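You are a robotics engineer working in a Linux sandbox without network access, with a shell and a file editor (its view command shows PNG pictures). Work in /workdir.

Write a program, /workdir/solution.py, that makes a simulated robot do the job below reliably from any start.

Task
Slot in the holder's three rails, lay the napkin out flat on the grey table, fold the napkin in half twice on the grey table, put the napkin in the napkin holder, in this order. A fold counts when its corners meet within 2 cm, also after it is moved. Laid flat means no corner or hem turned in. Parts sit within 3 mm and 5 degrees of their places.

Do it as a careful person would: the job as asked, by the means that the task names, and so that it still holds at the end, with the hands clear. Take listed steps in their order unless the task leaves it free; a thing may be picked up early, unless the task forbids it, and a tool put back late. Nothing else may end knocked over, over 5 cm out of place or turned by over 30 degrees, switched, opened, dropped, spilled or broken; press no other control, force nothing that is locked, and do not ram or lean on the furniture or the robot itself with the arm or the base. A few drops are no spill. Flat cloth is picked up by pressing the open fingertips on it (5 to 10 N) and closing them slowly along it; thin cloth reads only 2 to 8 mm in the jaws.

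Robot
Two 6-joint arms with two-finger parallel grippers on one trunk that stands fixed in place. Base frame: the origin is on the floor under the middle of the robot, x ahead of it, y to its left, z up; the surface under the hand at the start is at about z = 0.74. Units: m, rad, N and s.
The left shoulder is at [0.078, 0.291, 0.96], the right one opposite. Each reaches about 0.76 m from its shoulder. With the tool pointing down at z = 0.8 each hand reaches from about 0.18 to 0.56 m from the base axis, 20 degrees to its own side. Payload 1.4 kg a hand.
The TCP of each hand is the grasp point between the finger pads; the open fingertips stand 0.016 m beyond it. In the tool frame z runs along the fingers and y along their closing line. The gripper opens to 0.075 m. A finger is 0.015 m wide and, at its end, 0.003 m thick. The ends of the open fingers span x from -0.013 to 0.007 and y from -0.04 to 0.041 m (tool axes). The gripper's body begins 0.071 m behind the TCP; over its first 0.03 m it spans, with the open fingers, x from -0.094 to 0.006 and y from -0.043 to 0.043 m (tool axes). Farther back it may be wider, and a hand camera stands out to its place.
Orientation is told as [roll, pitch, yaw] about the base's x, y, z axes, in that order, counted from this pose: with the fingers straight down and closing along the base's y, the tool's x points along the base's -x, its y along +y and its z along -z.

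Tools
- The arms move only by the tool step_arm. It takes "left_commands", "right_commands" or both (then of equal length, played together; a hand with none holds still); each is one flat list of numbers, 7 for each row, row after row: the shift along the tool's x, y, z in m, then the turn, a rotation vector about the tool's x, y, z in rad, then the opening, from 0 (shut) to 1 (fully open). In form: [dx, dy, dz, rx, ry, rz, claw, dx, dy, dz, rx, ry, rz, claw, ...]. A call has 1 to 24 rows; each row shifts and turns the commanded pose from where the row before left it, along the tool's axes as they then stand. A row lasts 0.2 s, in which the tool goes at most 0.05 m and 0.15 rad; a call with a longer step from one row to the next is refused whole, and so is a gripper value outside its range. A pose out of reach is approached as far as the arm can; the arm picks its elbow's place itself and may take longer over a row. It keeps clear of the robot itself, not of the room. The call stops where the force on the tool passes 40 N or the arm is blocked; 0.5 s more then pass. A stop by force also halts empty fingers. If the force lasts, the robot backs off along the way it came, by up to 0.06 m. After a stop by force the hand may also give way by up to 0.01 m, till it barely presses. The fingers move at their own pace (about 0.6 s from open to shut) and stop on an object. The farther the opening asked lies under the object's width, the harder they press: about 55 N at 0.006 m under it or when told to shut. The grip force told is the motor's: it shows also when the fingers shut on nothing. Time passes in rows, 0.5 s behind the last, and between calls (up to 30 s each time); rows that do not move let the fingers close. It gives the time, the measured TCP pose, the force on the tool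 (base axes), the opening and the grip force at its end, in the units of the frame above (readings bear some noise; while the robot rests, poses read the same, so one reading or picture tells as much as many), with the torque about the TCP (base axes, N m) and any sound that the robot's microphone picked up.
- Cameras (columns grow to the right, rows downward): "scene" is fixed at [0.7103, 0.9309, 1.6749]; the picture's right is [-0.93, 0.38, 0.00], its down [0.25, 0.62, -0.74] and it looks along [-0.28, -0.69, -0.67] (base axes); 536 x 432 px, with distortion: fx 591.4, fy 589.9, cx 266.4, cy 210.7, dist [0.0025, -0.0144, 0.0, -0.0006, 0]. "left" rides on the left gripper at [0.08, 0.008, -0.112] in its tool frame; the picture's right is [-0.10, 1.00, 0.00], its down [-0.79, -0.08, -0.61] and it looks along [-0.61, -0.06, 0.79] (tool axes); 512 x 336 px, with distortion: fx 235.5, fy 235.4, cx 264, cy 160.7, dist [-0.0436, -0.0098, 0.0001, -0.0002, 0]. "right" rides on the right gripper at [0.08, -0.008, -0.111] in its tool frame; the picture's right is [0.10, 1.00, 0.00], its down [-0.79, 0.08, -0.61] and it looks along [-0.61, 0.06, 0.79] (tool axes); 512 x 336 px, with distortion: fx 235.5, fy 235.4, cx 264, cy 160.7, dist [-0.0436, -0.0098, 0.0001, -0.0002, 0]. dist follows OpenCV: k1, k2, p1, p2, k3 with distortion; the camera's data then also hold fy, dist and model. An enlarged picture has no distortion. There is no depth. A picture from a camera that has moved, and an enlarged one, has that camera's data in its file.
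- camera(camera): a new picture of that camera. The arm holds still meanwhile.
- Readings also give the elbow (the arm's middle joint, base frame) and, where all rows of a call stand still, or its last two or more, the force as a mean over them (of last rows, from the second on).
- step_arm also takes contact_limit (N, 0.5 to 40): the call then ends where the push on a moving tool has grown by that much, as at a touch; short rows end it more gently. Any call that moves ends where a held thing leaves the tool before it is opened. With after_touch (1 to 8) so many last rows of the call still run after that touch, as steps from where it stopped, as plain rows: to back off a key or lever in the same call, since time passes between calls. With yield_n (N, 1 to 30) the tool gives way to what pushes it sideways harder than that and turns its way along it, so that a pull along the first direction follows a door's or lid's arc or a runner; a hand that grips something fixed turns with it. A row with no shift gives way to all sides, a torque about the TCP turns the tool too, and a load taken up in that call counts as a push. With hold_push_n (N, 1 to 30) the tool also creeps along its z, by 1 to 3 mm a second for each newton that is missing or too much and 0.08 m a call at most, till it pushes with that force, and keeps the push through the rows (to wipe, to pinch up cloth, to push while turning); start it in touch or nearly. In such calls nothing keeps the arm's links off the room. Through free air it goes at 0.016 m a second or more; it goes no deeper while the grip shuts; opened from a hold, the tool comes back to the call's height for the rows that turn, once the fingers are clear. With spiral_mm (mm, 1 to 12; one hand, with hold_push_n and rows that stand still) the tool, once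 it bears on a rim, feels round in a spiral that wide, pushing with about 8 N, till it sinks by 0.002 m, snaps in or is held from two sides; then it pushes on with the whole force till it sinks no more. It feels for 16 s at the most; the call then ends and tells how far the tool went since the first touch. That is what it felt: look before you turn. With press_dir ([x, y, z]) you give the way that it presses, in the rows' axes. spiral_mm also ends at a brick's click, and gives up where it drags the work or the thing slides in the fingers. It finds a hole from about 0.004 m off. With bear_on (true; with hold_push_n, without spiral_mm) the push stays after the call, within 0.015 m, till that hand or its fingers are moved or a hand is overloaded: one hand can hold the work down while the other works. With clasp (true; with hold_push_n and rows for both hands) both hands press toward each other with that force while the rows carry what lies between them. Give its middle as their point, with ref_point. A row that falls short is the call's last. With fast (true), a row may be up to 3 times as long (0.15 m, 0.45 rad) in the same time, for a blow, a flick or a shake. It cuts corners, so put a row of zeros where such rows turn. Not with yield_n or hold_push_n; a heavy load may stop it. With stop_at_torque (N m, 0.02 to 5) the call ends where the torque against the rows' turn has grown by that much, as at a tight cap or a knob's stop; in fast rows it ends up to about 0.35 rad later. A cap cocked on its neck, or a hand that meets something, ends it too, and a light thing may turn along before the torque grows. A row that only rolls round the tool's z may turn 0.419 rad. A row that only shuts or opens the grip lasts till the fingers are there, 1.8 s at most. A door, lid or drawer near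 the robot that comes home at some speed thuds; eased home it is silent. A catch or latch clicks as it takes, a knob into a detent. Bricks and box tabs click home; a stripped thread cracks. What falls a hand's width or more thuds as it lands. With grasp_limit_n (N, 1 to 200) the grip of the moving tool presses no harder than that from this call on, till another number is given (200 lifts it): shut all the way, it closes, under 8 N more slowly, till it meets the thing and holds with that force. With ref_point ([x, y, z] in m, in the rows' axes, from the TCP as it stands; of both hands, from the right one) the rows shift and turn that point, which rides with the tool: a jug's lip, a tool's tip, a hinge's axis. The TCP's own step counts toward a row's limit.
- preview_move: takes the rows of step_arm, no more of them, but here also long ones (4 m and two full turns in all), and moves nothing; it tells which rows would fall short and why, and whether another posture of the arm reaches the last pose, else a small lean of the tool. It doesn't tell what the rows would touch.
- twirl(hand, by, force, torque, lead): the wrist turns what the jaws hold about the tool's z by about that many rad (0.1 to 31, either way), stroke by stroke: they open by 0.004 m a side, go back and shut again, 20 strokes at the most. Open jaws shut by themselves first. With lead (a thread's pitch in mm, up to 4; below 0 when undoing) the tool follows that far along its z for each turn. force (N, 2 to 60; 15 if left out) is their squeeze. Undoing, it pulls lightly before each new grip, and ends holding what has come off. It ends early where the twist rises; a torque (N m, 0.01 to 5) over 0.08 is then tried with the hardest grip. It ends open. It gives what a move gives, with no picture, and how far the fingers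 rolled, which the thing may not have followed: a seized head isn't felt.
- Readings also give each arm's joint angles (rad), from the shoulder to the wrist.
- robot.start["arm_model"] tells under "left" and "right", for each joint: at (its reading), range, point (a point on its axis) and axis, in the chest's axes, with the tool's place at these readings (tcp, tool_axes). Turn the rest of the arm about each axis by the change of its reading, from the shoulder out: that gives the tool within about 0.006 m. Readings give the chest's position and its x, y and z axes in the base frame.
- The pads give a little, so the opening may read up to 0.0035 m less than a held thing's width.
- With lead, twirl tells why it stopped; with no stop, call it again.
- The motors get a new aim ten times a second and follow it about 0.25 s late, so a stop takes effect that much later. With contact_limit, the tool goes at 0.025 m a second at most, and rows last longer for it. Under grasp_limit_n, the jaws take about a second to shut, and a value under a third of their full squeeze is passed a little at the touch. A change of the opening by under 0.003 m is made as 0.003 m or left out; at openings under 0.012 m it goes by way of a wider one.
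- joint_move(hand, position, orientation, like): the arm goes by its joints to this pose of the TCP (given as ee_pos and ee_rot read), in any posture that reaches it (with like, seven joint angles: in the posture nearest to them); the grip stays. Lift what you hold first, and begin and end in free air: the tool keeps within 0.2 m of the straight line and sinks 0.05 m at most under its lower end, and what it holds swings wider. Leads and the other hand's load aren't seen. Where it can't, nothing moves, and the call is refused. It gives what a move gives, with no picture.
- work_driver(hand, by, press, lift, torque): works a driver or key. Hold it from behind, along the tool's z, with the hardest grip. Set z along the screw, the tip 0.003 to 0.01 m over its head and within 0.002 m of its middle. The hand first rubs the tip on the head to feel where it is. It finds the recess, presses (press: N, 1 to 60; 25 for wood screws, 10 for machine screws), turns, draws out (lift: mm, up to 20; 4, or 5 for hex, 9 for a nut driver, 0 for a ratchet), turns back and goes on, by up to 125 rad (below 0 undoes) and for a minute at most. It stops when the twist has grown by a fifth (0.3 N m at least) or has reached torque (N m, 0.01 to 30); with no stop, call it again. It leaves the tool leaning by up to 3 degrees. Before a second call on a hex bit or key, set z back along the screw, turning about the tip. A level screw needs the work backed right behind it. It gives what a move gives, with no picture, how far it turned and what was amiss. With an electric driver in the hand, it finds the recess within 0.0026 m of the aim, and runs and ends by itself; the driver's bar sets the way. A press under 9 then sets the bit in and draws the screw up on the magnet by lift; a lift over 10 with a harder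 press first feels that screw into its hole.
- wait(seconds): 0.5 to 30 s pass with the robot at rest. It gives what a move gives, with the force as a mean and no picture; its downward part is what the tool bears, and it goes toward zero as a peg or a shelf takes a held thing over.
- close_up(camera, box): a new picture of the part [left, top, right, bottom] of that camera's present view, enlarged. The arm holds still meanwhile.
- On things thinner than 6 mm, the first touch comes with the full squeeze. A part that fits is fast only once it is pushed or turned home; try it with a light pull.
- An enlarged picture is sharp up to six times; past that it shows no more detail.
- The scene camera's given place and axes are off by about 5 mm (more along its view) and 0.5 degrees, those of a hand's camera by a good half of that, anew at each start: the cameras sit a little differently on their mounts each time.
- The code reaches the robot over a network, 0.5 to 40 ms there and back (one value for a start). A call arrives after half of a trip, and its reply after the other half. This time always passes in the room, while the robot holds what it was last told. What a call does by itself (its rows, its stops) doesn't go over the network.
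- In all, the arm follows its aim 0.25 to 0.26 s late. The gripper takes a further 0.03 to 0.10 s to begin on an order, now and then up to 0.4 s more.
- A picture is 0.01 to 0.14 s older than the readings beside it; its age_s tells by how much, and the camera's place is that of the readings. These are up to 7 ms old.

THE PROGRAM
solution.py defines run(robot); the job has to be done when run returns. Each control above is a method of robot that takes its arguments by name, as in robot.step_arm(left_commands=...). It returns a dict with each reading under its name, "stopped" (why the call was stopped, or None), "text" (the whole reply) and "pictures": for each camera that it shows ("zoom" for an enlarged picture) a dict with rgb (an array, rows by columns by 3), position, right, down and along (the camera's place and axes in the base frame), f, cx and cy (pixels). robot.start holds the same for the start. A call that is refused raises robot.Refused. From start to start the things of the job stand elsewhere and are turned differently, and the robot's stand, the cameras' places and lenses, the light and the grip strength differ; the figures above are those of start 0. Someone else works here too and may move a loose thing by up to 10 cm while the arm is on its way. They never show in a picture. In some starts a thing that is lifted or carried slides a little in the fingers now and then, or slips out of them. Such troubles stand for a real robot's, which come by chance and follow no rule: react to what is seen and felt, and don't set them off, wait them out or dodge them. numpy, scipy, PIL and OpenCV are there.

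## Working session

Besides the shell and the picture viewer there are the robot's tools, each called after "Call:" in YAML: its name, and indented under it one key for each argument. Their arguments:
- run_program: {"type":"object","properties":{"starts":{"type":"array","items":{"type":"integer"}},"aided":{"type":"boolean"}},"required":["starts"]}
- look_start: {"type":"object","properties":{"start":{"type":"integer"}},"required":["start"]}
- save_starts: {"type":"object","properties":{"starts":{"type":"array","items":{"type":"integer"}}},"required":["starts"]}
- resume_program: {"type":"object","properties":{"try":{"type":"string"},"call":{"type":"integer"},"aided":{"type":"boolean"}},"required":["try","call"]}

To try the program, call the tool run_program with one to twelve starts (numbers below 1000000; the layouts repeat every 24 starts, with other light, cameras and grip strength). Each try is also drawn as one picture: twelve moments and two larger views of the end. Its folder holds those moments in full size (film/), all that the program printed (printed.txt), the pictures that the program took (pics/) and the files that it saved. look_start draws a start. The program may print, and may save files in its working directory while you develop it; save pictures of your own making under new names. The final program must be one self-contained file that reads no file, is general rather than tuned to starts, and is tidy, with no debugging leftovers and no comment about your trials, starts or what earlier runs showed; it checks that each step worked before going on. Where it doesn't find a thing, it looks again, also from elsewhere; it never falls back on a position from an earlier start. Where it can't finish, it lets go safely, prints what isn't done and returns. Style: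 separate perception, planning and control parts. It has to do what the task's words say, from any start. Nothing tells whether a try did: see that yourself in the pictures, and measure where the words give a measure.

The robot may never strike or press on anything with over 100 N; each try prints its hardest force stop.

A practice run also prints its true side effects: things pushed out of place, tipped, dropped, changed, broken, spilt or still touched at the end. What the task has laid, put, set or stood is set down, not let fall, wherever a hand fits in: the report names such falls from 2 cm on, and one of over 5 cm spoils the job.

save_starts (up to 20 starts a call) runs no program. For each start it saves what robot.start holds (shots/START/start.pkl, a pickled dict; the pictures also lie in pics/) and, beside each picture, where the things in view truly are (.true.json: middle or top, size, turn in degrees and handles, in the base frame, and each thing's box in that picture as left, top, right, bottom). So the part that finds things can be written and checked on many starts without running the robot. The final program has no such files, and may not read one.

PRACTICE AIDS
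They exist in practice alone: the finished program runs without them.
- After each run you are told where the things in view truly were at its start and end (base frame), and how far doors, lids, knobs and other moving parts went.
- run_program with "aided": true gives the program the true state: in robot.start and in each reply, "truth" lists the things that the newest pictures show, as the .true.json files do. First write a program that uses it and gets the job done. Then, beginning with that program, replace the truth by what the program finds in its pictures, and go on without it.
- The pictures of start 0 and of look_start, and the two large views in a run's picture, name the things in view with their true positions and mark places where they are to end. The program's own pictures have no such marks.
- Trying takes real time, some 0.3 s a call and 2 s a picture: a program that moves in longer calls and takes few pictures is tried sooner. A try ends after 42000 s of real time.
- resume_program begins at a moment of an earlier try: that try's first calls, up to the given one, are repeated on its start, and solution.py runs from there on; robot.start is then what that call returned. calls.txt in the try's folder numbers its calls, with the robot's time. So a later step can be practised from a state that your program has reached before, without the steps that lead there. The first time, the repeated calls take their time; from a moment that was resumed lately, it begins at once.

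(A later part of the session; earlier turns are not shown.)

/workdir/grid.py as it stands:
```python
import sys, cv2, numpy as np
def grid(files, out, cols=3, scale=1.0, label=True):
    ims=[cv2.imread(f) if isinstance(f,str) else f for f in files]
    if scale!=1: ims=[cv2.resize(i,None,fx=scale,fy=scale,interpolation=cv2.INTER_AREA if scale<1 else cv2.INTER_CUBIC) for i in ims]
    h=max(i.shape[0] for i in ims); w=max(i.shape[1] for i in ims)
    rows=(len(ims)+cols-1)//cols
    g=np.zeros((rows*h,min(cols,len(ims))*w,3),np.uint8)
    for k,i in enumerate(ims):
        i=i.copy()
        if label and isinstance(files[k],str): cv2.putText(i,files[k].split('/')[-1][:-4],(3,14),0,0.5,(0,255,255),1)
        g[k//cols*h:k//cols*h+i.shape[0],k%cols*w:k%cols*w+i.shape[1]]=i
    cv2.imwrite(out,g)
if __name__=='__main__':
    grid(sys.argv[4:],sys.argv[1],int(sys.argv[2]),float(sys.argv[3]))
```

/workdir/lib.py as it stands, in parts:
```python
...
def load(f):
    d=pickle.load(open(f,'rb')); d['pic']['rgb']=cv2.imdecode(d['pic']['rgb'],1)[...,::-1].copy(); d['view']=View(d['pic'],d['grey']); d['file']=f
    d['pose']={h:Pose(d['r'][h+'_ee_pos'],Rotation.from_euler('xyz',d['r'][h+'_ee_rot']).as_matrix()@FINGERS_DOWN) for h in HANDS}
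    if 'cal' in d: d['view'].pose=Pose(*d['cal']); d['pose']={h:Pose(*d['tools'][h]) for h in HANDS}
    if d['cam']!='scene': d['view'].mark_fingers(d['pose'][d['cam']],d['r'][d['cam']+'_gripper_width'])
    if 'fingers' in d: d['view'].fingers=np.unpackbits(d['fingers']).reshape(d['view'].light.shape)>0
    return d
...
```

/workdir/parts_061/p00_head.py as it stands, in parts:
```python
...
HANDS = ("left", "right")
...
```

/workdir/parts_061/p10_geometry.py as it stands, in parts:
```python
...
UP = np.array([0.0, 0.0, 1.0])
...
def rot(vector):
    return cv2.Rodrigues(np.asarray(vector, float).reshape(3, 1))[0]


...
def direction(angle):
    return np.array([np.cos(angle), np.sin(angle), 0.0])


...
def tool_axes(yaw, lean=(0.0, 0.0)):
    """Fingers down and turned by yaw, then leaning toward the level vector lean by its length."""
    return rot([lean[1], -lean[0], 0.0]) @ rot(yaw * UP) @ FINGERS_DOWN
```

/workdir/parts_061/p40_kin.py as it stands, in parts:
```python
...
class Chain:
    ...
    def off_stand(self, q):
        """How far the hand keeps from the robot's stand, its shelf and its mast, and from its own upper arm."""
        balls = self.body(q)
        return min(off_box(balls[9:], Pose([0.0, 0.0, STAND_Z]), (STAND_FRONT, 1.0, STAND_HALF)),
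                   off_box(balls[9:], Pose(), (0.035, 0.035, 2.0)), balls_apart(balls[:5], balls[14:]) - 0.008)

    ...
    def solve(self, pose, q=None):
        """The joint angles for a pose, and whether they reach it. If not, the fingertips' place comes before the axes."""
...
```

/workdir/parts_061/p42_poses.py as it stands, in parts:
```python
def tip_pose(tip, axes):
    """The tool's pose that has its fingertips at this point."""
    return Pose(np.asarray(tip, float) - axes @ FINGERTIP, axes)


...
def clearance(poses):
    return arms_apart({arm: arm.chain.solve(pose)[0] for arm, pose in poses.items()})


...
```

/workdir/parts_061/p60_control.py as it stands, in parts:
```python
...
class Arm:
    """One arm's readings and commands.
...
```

```bash
cd /workdir
cat > t41.py <<'E'
from lib import *
st=pickle.load(open(glob.glob('shots/*/start.pkl')[0],'rb'))
L,R=[Arm(h,st) for h in HANDS]
def P(tip,yaw,lean,tilt): return tip_pose(tip,rot(-tilt*direction(yaw))@tool_axes(yaw,lean*direction(yaw)))
def ok(a,p):
    q,r=a.chain.solve(p); return r and a.chain.off_stand(q)>.015
for x0,yc,al in ((.255,-.055,0),(.255,-.055,-.2),(.24,-.055,0),(.255,-.1,0)):
  print('x0,yc,al',x0,yc,al)
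  d=direction(al); n=direction(al+np.pi/2); o=np.array([x0,yc,.74])
  for a,u in ((L,.018),(R,.312)):
    for lean in (-.3,0,.3,.5,.7):
        pin=[int(ok(a,P([.41,y+a.side*.147,.74],-np.pi/2,lean,0))) for y in (-.125,-.227)]
        end=[t for t in (0,.2,.35,.5,.7) if ok(a,P(o+u*d-.02*n+.012*UP,al,lean,t))]
        top=[t for t in (0,.2,.35,.5,.7,.9,1.1) if ok(a,P(o+u*d-.24*n+.178*UP,al,lean,t))]
        print('  ',a.name,lean,pin,'end',end,'top',top)
  for ll in (-.3,0,.3):
    print('   gap',ll,[round(clearance({L:P(o+.018*d-b*n+h*UP,al,ll,tl),R:P(o+.312*d-b*n+h*UP,al,.6,tr)}),3) for b,h,tl,tr in ((.02,.012,.5,.35),(.13,.12,.5,.5),(.24,.178,.7,.5))])
E
python t41.py
```

```text
x0,yc,al 0.255 -0.055 0
   left -0.3 [1, 0] end [0, 0.2, 0.35, 0.5, 0.7] top [0.9, 1.1]
   left 0 [1, 0] end [0, 0.2, 0.35, 0.5] top [0.7, 0.9, 1.1]
   left 0.3 [1, 1] end [] top [0.7, 0.9, 1.1]
   left 0.5 [1, 1] end [] top [0.5, 0.7, 0.9, 1.1]
   left 0.7 [1, 1] end [] top [0.5, 0.7, 0.9, 1.1]
   right -0.3 [1, 1] end [] top []
   right 0 [1, 1] end [] top []
   right 0.3 [1, 1] end [0] top [0, 0.2, 0.35, 0.5, 0.7, 0.9]
   right 0.5 [1, 1] end [0, 0.2, 0.35] top [0, 0.2, 0.35, 0.5, 0.7, 0.9, 1.1]
   right 0.7 [1, 1] end [0, 0.2, 0.35, 0.5, 0.7] top [0, 0.2, 0.35, 0.5, 0.7, 0.9, 1.1]
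   gap -0.3 [0.008, -0.004, 0.011]
   gap 0 [0.036, 0.001, -0.002]
   gap 0.3 [0.067, 0.019, 0.007]
x0,yc,al 0.255 -0.055 -0.2
   left -0.3 [1, 0] end [0, 0.2, 0.35, 0.5, 0.7] top [1.1]
   left 0 [1, 0] end [0, 0.2, 0.35, 0.5, 0.7] top [0.7, 0.9, 1.1]
   left 0.3 [1, 1] end [] top [0.5, 0.7, 0.9, 1.1]
   left 0.5 [1, 1] end [] top [0.5, 0.7, 0.9, 1.1]
   left 0.7 [1, 1] end [] top [0.35, 0.5, 0.7, 0.9, 1.1]
   right -0.3 [1, 1] end [] top []
   right 0 [1, 1] end [] top []
   right 0.3 [1, 1] end [0, 0.2] top [0, 0.2, 0.35, 0.5, 0.7, 0.9, 1.1]
   right 0.5 [1, 1] end [0, 0.2, 0.35, 0.5] top [0, 0.2, 0.35, 0.5, 0.7, 0.9, 1.1]
   right 0.7 [1, 1] end [0, 0.2, 0.35, 0.5, 0.7] top [0, 0.2, 0.35, 0.5, 0.7, 0.9, 1.1]
   gap -0.3 [0.008, 0.005, 0.016]
   gap 0 [0.041, 0.017, 0.013]
   gap 0.3 [0.078, 0.043, 0.031]
x0,yc,al 0.24 -0.055 0
   left -0.3 [1, 0] end [0, 0.2, 0.35, 0.5, 0.7] top [0.9, 1.1]
   left 0 [1, 0] end [0, 0.2, 0.35] top [0.7, 0.9, 1.1]
   left 0.3 [1, 1] end [] top [0.5, 0.7, 0.9, 1.1]
   left 0.5 [1, 1] end [] top [0.5, 0.7, 0.9, 1.1]
   left 0.7 [1, 1] end [] top [0.5, 0.7, 0.9, 1.1]
   right -0.3 [1, 1] end [] top []
   right 0 [1, 1] end [] top []
   right 0.3 [1, 1] end [0] top [0, 0.2, 0.35, 0.5, 0.7, 0.9, 1.1]
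   right 0.5 [1, 1] end [0, 0.2, 0.35, 0.5] top [0, 0.2, 0.35, 0.5, 0.7, 0.9, 1.1]
   right 0.7 [1, 1] end [0, 0.2, 0.35, 0.5, 0.7] top [0, 0.2, 0.35, 0.5, 0.7, 0.9, 1.1]
   gap -0.3 [0.008, -0.0, 0.01]
   gap 0 [0.041, 0.006, 0.001]
   gap 0.3 [0.074, 0.026, 0.013]
x0,yc,al 0.255 -0.1 0
   left -0.3 [1, 0] end [0.2, 0.35, 0.5, 0.7] top [1.1]
   left 0 [1, 0] end [0, 0.2, 0.35, 0.5] top [0.9, 1.1]
   left 0.3 [1, 1] end [] top [0.7, 0.9, 1.1]
   left 0.5 [1, 1] end [] top [0.7, 0.9, 1.1]
   left 0.7 [1, 1] end [] top [0.7, 0.9, 1.1]
   right -0.3 [1, 1] end [] top []
   right 0 [1, 1] end [] top []
   right 0.3 [1, 1] end [0, 0.2] top [0, 0.2, 0.35, 0.5, 0.7, 0.9, 1.1]
   right 0.5 [1, 1] end [0, 0.2, 0.35, 0.5, 0.7] top [0, 0.2, 0.35, 0.5, 0.7, 0.9, 1.1]
   right 0.7 [1, 1] end [0, 0.2, 0.35, 0.5, 0.7] top [0, 0.2, 0.35, 0.5, 0.7, 0.9, 1.1]
   gap -0.3 [0.008, -0.002, 0.022]
   gap 0 [0.037, 0.002, 0.006]
   gap 0.3 [0.068, 0.017, -0.007]
```

```bash
cd /workdir && ls && wc -l parts/*
```

```text
an1.py
an10.py
an11.py
an12.py
an13.py
an14.py
an2.py
an3.py
an4.py
an5.py
an6.py
an7.py
an8.py
an9.py
build.py
coll.pkl
crop.py
ds.pkl
ds.py
ds1.log
ds1.pkl
ds2.pkl
dv.py
e1.py
e2.py
e3.py
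ed.py
err.pkl
err2.pkl
exp.py
exp_full.py
expc.py
fz.py
gr.py
grid.py
lg.sh
lib.py
lying.pkl
mock.py
mock2.py
parts
parts_039
parts_043
parts_049
parts_050
parts_061
pics
pin.py
plan.py
rt.py
runs
sheet.py
shots
solution.py
st.py
start0
sv.py
t1.py
t10.py
t11.py
t12.py
t13.py
t14.py
t15.py
t16.py
t17.py
t18.py
t19.py
t2.py
t20.py
t21.py
t22.py
t23.py
t24.py
t25.py
t26.py
t27.py
t28.py
t29.py
t3.py
t30.py
t31.py
t32.py
t33.py
t4.py
t40.py
t41.py
t5.py
t6.py
t7.py
t8.py
t9.py
tl.sh
v.py
view
zc.py
    18 parts/base0.py
    93 parts/dev.py
    35 parts/p00_head.py
    63 parts/p05_dev.py
    91 parts/p10_geometry.py
   182 parts/p20_view.py
   100 parts/p22_holder.py
    93 parts/p24_calibration.py
   116 parts/p26_rails.py
   119 parts/p30_napkin.py
    62 parts/p32_sheet.py
   108 parts/p40_kin.py
   108 parts/p42_poses.py
   168 parts/p44_grips.py
    97 parts/p46_slots.py
   239 parts/p60_control.py
   134 parts/p70_job.py
   145 parts/p72_cloth.py
   173 parts/p74_spread.py
   233 parts/p76_rails.py
   149 parts/p78_fold.py
    37 parts/p90_run.py
  2563 total
```

```bash
cd /workdir && cat parts/p72* parts/p78* parts/p90*
```

```text
# =============================================================================
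# The job: handling cloth
# =============================================================================

def tilted(pose, angle):
    """The pose with one finger lowered and the other raised."""
    return pose.turned(angle * unit(np.cross(pose.R[:, 1], UP)), pose @ FINGERTIP)


class ClothHands:
    """Pinches, lifts and lays the napkin."""

    PRESS = 8.0
    HOLDS = 0.0006

    def __init__(self, bench):
        self.bench, self.rig = bench, bench.rig

    def holding(self):
        return [arm for arm in self.bench.arms if arm.opening == 0 and arm.width > self.HOLDS]

    def touch_down(self, poses):
        """Lowers the fingertips from just over the table onto it. Gives the poses at the height where they stand."""
        for depth in (0.006, 0.014):
            down = {arm: Way(pose.shifted(-depth * UP)) for arm, pose in poses.items()
                    if depth < 0.01 or arm.miss[2] > -0.003}
            if down and not self.rig.move(down, speed=0.006, free=False):
                break
        for arm in poses:
            arm.stay()
        return {arm: tip_pose(arm.tip, pose.R) for arm, pose in poses.items()}

    def rock(self, standing, on_table=()):
        """Presses the standing fingertips down, and rocks them till both bear."""
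        self.rig.move(*[{arm: Way(tilted(pose, 0.01 * part), push=-self.PRESS * UP) for arm, pose in standing.items()}
                        for part in (1.0, 1.1, -1.0, -1.1, 0.0, 0.1)], speed=0.05, free=False)
        for arm in standing:
            log('  pressed', arm.name, ((arm.tip - standing[arm] @ FINGERTIP) * 1000).round(1), 'tilt %.1f' % np.degrees(arm.pose.R[2, 1]))  #DEV
            if arm in on_table:
                self.bench.calibration.add_touch(arm, TABLE_Z + 0.001)
            arm.stay()
            arm.lead[:3] = 0.0

    def pinch(self, poses, opening, on_table=(), within=np.inf, sweep=(0.0, 0.0, 0.0)):
        """Presses the open fingertips on the cloth, and shuts them while the hands shift by sweep.

        Gives the arms that hold none."""
        rig = self.rig
        if not rig.move({arm: Way(pose.shifted(0.015 * UP), opening) for arm, pose in poses.items()}, speed=0.025, settle=0.002):
            self.withdraw(poses)
            return list(poses)
        standing = self.touch_down(poses)
        slips = {arm: at_height(standing[arm].p - pose.p, 0.0) for arm, pose in poses.items()}
        log('  slips', {a.name: (s @ poses[a].R[:, 1] * 1000).round(1) for a, s in slips.items()})  #DEV
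        if any(abs(slips[arm] @ pose.R[:, 1]) > within for arm, pose in poses.items()):
            rig.move({arm: Way(arm.goal.shifted(0.012 * UP)) for arm in poses}, speed=0.012)
            rig.move({arm: Way(pose.shifted(0.015 * UP - slips[arm])) for arm, pose in poses.items()}, speed=0.025, settle=0.002)
            standing = self.touch_down({arm: pose.shifted(-slips[arm]) for arm, pose in poses.items()})
            log('  slips', {a.name: ((standing[a].p - p.p) @ p.R[:, 1] * 1000).round(1) for a, p in poses.items()})  #DEV
        self.rock(standing, on_table)
        ends = {arm: arm.goal.shifted(sweep) for arm in poses}
        for press in self.PRESS * np.array([0.9, 0.4, 0.1, -0.1]):
            done = rig.move({arm: Way(end, 0.0, -press * UP) for arm, end in ends.items()},
                            *[{arm: Way(push=-(press - less) * UP) for arm in poses} for less in (0.4, 0.8)],
                            speed=0.009, free=False)
            if done and all(arm.squeeze > 30 or arm.width < self.HOLDS for arm in poses):
                break
        rig.move({arm: Way(arm.goal.shifted(0.012 * UP)) for arm in poses}, speed=0.012)
        peep(rig, 'shut', poses)  #DEV
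        log('  widths', {a.name: a.width for a in poses}, opening)  #DEV
        return [arm for arm in poses if arm not in self.holding()]

    def unpinch(self, arms, opening):
        """Undoes a pinch: the fingertips press the cloth flat again as they open."""
        self.rig.move({arm: Way(arm.goal.shifted(-0.012 * UP), push=-4.0 * UP) for arm in arms},
                      {arm: Way(opening=opening, push=-4.2 * UP) for arm in arms}, speed=0.009, free=False)
        self.withdraw(arms)

    def withdraw(self, arms):
        for arm in arms:
            arm.stay()
        self.rig.move({arm: Way(arm.goal.shifted(0.015 * UP)) for arm in arms},
                      {arm: Way(backed_off(arm.goal.shifted(0.04 * UP), 0.04)) for arm in arms}, speed=0.025)

    def let_go(self, arms, opening=0.04):
        self.rig.move({arm: Way(arm.goal.shifted(0.001 * UP), opening) for arm in arms},
                      *[{arm: Way(arm.goal.shifted(rise * UP)) for arm in arms} for rise in (0.002, 0.004)], speed=0.025)
        self.withdraw(arms)

    def draw_out(self, poses, ahead):
        """Sets pinches down at these poses and opens them under pressure, so that the finger ahead draws the pleat flat."""
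        rig = self.rig
        rig.move({arm: Way(pose.shifted(0.006 * UP)) for arm, pose in poses.items()}, speed=0.012, free=False)
        standing = self.touch_down(poses)
        peep(rig, 'stood', poses)  #DEV
        rig.move(*[{arm: Way(pose.turned(0.03 * np.cross(UP, ahead), pose @ FINGERTIP).shifted(opening / 2 * ahead), opening, pull * ahead - 5 * UP)
                    for arm, pose in standing.items()} for opening, pull in ((0.0, 1.5), (0.05, 2.0))], speed=0.009, free=False)
        peep(rig, 'half', poses); log('  drawn', {a.name: ((a.tip - p @ FINGERTIP) @ ahead * 1000).round(1).item() for a, p in standing.items()})  #DEV
        self.rock({arm: tip_pose(arm.tip, pose.R) for arm, pose in poses.items()})
        rig.move({arm: Way(arm.goal.shifted(0.01 * ahead), JAW_TRAVEL, -0.8 * self.PRESS * UP) for arm in poses}, speed=0.009, free=False)
        peep(rig, 'drawn', poses)  #DEV
        self.withdraw(poses)

    def slide(self, spots, motion):
        """Presses the open fingertips on one of these spots, and slides the cloth by a motion. Tells whether a hand could."""
        plan = plan_slide(self.bench.arms, spots, motion, self.bench.holder)
        log('SLIDE', plan and (plan[0].name, (plan[1][0] @ FINGERTIP).round(3), (plan[1][-1] @ FINGERTIP).round(3), round(motion.yaw, 2)))  #DEV
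        if plan is None:
            return False
        arm, poses = plan
        self.bench.rest([self.rig.other(arm)])
        self.bench.travel({arm: hovering(poses[0])}, 0.065)
        self.rig.go(arm, poses[0].shifted(0.015 * UP), speed=0.025, settle=0.003)
        self.rock(self.touch_down({arm: poses[0]}))
        slip = arm.tip - poses[0] @ FINGERTIP
        self.rig.move(*[{arm: Way(pose.shifted(slip), push=-6.0 * UP)} for pose in poses[1:]], speed=0.012, free=False)
        self.withdraw([arm])
        return True

    @staticmethod
    def abreast(yaws, middle, across, span, tilt=0.0):
        """The leg that holds the hands so far apart about a middle; across points to the left hand.

        tilt leans the fingers away from the robot. They lean toward each other as the span and the arms' reach need it."""
        leg = {}
        for arm, yaw in yaws.items():
            tip = middle + arm.side * span / 2 * across
            lean = np.clip(max(4 * (0.28 - span), 9 * (norm((tip - arm.chain.base)[:2]) - 0.485)), 0.0, 0.6)
            leg[arm] = Way(tip_pose(tip, rot(-tilt * across) @ tool_axes(yaw, -arm.side * lean * across)))
        return leg

    def stretch(self, yaws, middle, across, span, most):
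        """Draws the hands apart till the cloth between them is taut. Gives that span."""
        left, right = self.rig.left, self.rig.right
        reached = (left.tip - right.tip) @ across
        while span < most and len(self.holding()) == 2:
            span, before = min(span + 0.015, most), reached
            self.rig.move(self.abreast(yaws, middle, across, span), speed=0.015, free=False)
            reached = (left.tip - right.tip) @ across
            log(f'  stretch {span:.3f} reached {reached:.3f}', left.width, right.width)  #DEV
            if reached < span - 0.014 or reached < min(span - 0.006, before + 0.008):
                return reached - 0.004
        return span


class Folder:
    """Folds the napkin in half: pinches up its middle line, lifts that, and lays both halves down behind it."""

    TILT = 0.5
    HALF = NAPKIN_SIDE / 2 - 0.001

    def __init__(self, bench):
        self.bench, self.rig, self.hands = bench, bench.rig, ClothHands(bench)

    def look_over(self, arm, sheet, yaw, z):
        """The sheet, which stands so high, as this arm's camera sees it from above. None if it is not there."""
        pose = view_pose(arm, sheet.frame.p - (sheet.half[1] - 0.08) * direction(yaw), yaw, 0.3, 0.25)
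        if pose is None:
            return sheet
        self.bench.travel({arm: pose}, JAW_TRAVEL)
        DEV['tag'] = 'over'  #DEV
        points = sheet.outline_in(Sight(self.rig.look(arm.name), z))
        seen = sheet.fitted(points) if len(points) > 150 else None
        if seen: log('  over', arm.name, len(points), ((sheet.frame.inverse() @ seen.frame).p * 1000).round(1), round(seen.frame.yaw - sheet.frame.yaw, 3), (seen.half * 2000).round())  #DEV
        return seen if seen is not None and norm(seen.frame.p - sheet.frame.p) < 0.04 else None

    def find_middle(self, arm, sheet, pose):
        """Where the middle line ends on this arm's side: it looks at both corners, with the hand standing as in pose.

        The sheet's x runs across the middle line. Gives None if it sees neither corner."""
        side, found = np.sign((sheet.frame.inverse() @ pose.p)[1]), []
        seen = self.look_over(arm, sheet, tool_yaw(pose), TABLE_Z + 0.002)
        if seen is None:
            return None
        for run in (0.13, 0.1, 0.07, 0.04, 0.0):
            raised = carry_pose(pose @ FINGERTIP + (0.1 - 0.3 * run) * UP, tool_yaw(pose), np.clip(pose.R[:, 2] @ direction(tool_yaw(pose)), -0.3, 0.3))
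            hovers = {end: arm.chain.solve(raised.shifted(end * run * sheet.frame.R[:, 0]))[0] for end in (-1, 1)}
            if all(arm.chain.off_stand(q) > 0.035 for q in hovers.values()):
                break
        for end, q in hovers.items():
            self.bench.travel({arm: arm.chain.forward(q)}, JAW_TRAVEL)
            DEV['tag'] = 'corner'  #DEV
            points = seen.outline_in(Sight(self.rig.look(arm.name)))
            points = points[np.linalg.norm(points - seen.at(end, side), axis=1) < 0.1]
            if len(points) > 70:
                found.append(seen.fitted(points, 1e-4).at(end, side) - end * self.HALF * seen.frame.R[:, 0])
            log('  corner', arm.name, end, run, len(points), ((found[-1] - sheet.at(0, side)) @ sheet.frame.R * 1000).round(1) if found else '')  #DEV
        return np.mean(found, axis=0) if found else None

    def lay(self, arms, crease, bite, approach):
        """Lifts the pinched line and draws it down to the pose crease, whose x points at the hems.

        bite is how far the cloth reaches up between the fingers. approach lists distances from the end, each with a height."""
        rig = self.rig
        across = heading(arms[0].tip - arms[1].tip) + np.pi / 2 if len(arms) == 2 else heading(arms[0].pose.R[:, 1])
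        line = flat_pose(at_height(np.mean([arm.tip for arm in arms], axis=0), TABLE_Z + 0.012), crease.yaw + wrap(across - crease.yaw, np.pi))
        holds = {arm: line.inverse() @ tip_pose(at_height(arm.tip, (arm.goal @ FINGERTIP)[2]), arm.pose.R) for arm in arms}

        def legs(frames):
            return [{arm: Way(frame @ hold) for arm, hold in holds.items()} for frame in frames]

        def station(back, height, tilt=self.TILT):
            frames = [crease @ Pose([bite + back, 0.0, height], rot([0.0, -tilt - more, 0.0])) for more in (0.0, 0.2, 0.4, 0.6)]
            return next((frame for frame in frames if back < 0.05 or all(arm.chain.reaches(frame @ hold) for arm, hold in holds.items())),
                        frames[-1])

        top = station(*approach[0])
        rising = [(line.toward(top, part), line.toward(top, up).p[2]) for part, up in ((0.0, 0.35), (0.15, 0.7), (0.4, 1.0), (0.7, 1.0), (1.0, 1.0))]
        rig.move(*legs([Pose(at_height(frame.p, z), frame.R) for frame, z in rising]), speed=0.02)
        zoom(rig, 'z-lifted', top.p - 0.04 * UP); log('  widths', [a.width for a in arms])  #DEV
        rig.move(*legs([station(*place) for place in (*approach[1:], (0.012, 0.025), (-0.003, 0.012))]), speed=0.015, settle=0.003)
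        zoom(rig, 'z-laid', crease @ [0.08, 0, 0]); log('  widths', [a.width for a in arms])  #DEV
        rig.move({arm: Way(opening=0.018) for arm in arms},
                 *legs([station(-0.007, 0.012), station(-bite - 0.005, 0.02, 0.2), station(-bite, 0.08, 0.1)]), speed=0.012)

    def fold(self, sheet, crease, insets, opening, least):
        """Folds the sheet across its x, so that the crease lies at this pose. Jaws that hold all its layers read least or more.

        Tells whether it got hold of the sheet."""
        rig, holder = self.rig, self.bench.holder
        ends = sorted((sheet.at(0, side) for side in (-1, 1)), key=lambda end: end[0] - end[1])
        insets = dict(zip((rig.left, rig.right), (inset * unit(sheet.frame.p - end) for inset, end in zip(insets, ends))))
        poses = plan_line({arm: end + inset for end, (arm, inset) in zip(ends, insets.items())}, holder)
        if poses is None:
            log('FOLD no plan')  #DEV
            return False
        for arm, pose in poses.items():
            self.bench.rest([rig.other(arm)])
            middle = self.find_middle(arm, sheet, pose)
            if middle is None:
                log('FOLD no middle')  #DEV
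                return False
            poses[arm] = tip_pose(middle + insets[arm], pose.R)
        log('FOLD', {a.name: (p @ FINGERTIP).round(3).tolist() + [round(tool_yaw(p), 2), round(float(np.arccos(-p.R[2, 2])), 2)] for a, p in poses.items()})  #DEV
        self.bench.travel({arm: hovering(pose) for arm, pose in poses.items()}, opening)
        for _ in range(3):
            self.hands.pinch(poses, opening, within=0.0025)
            if all(arm.width >= least for arm in poses):
                zoom(rig, 'z-pinched', sheet.frame.p)  #DEV
                free = self.HALF - opening / 2
                self.lay(list(poses), crease, opening / 2, ((free + 0.12, free + 0.042), (free - 0.03, free - 0.015)))
                return True
            self.hands.unpinch(poses, opening)
            zoom(rig, 'z-unpinched', sheet.frame.p)  #DEV
        return False

    def fold_twice(self, sheet):
        """Gives the quarter, with its x pointing from the last crease to the hems. None if a fold did not come out right."""
        bench, holder = self.bench, self.bench.holder
        half = flat_pose([0.425, min(holder.p[1] - 0.335, -0.14), TABLE_Z], -0.55)
        if not self.fold(sheet, half @ Pose([-self.HALF / 2, 0.0, 0.0]), (0.018, 0.018), 0.056, ClothHands.HOLDS):
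            return None
        sheet = bench.check_sheet(half.p, HALVED)
        checkpoint(bench, f'fold1_{DEV["calls"]}'); fold_truth('FOLD1')  #DEV
        crease = flat_pose([0.32, min(holder.p[1] - 0.31, -0.16), TABLE_Z], 0.25)
        if sheet is None or not self.fold(sheet, crease, (0.018, 0.022), 0.074, 0.0021):
            return None
        sheet = bench.check_sheet(crease @ [self.HALF / 2, 0.0, 0.0], QUARTERED)
        checkpoint(bench, f'fold2_{DEV["calls"]}'); fold_truth('FOLD2')  #DEV
        return sheet

    def take_crease(self, arm, crease, bite):
        """Pins the folded napkin with one finger, bite inside the crease, and sweeps the crease up to it with the other."""
        opening, inward = bite + 0.016, crease.R[:, 0]
        pose = pinch_pose(arm, crease.p + (bite - opening / 2) * inward, crease.yaw - np.pi / 2, 0.0, self.bench.holder)[0]
        if pose is None:
            return False
        self.bench.travel({arm: hovering(pose)}, opening)
        return not self.hands.pinch({arm: pose}, opening, within=0.003, sweep=opening / 2 * inward)

    def put_in_holder(self, sheet):
        """Turns the quarter's crease to the holder, and draws it in over the right rail. Tells whether it lies there, still folded."""
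        bench, arm = self.bench, self.rig.left
        bench.look_at_holder(arm)
        beside = flat_pose([bench.holder.p[0] - 0.005, min(bench.holder.p[1] - 0.26, -0.06), TABLE_Z], bench.holder.yaw - np.pi / 2)
        for _ in range(3):
            motion = beside @ sheet.frame.inverse()
            if not self.hands.slide([sheet.at(-0.3, 0.3), sheet.frame.p], motion):
                return False
            sheet = self.look_over(arm, Sheet(beside, sheet.half), -0.7, TABLE_Z + 0.01)
            zoom(self.rig, 'z-slid', beside.p)  #DEV
            if sheet is None:
                return False
            if abs(sheet.frame.p[0] - beside.p[0]) < 0.012 and abs(wrap(sheet.frame.yaw - beside.yaw)) < 0.15:
                break
        if not self.take_crease(arm, flat_pose(sheet.at(-1, 0), sheet.frame.yaw), 0.048):
            return False
        zoom(self.rig, 'z-taken', sheet.frame.p)  #DEV
        self.lay([arm], bench.holder @ flat_pose([0.0, 0.088, BASE_TOP], -np.pi / 2), 0.04, ((0.2, 0.068), (0.11, 0.062)))
        sheet = bench.check_sheet(bench.holder @ [0.0, 0.0, BASE_TOP], QUARTERED)
        checkpoint(bench, f'put_{DEV["calls"]}'); fold_truth('PUT')  #DEV
        return sheet is not None and np.abs(bench.holder.inverse() @ sheet.frame.p)[:2].max() < 0.03


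# =============================================================================
# The job: from start to end
# =============================================================================

def stow_napkin(bench):
    """Lays the napkin flat, folds it twice and puts it in the holder. Starts over where a step goes wrong."""
    folder = Folder(bench)
    for _ in range(4):
        quarter = folder.fold_twice(Spreader(bench).lay_flat())
        if quarter is not None and folder.put_in_holder(quarter):
            return
    raise Halt("the napkin does not lie folded in the holder")


def stand_clear(bench):
    """Lowers what a hand still holds to the table, lets go of it, and takes both hands out of the way."""
    hands = ClothHands(bench)
    for arm in hands.holding():
        bench.rig.go(arm, arm.goal.shifted((TABLE_Z + 0.01 - arm.tip[2]) * UP), speed=0.01, free=False)
        hands.let_go([arm])
    bench.rest(bench.arms)


def run(robot):
    robot = Counted(robot); DEV['limit'] = 9000; DEV['truth'] = robot.start.get('truth')  #DEV
    bench = Bench(robot)
    try:
        bench.find_holder()
        RailFitter(bench).fit_all()
        stow_napkin(bench)
    except (Halt, robot.Refused) as trouble:
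        print(f"Not done: {trouble}.")
    else:
        print("Done: the rails are slotted in and the folded napkin lies in the holder.")
    stand_clear(bench)
```

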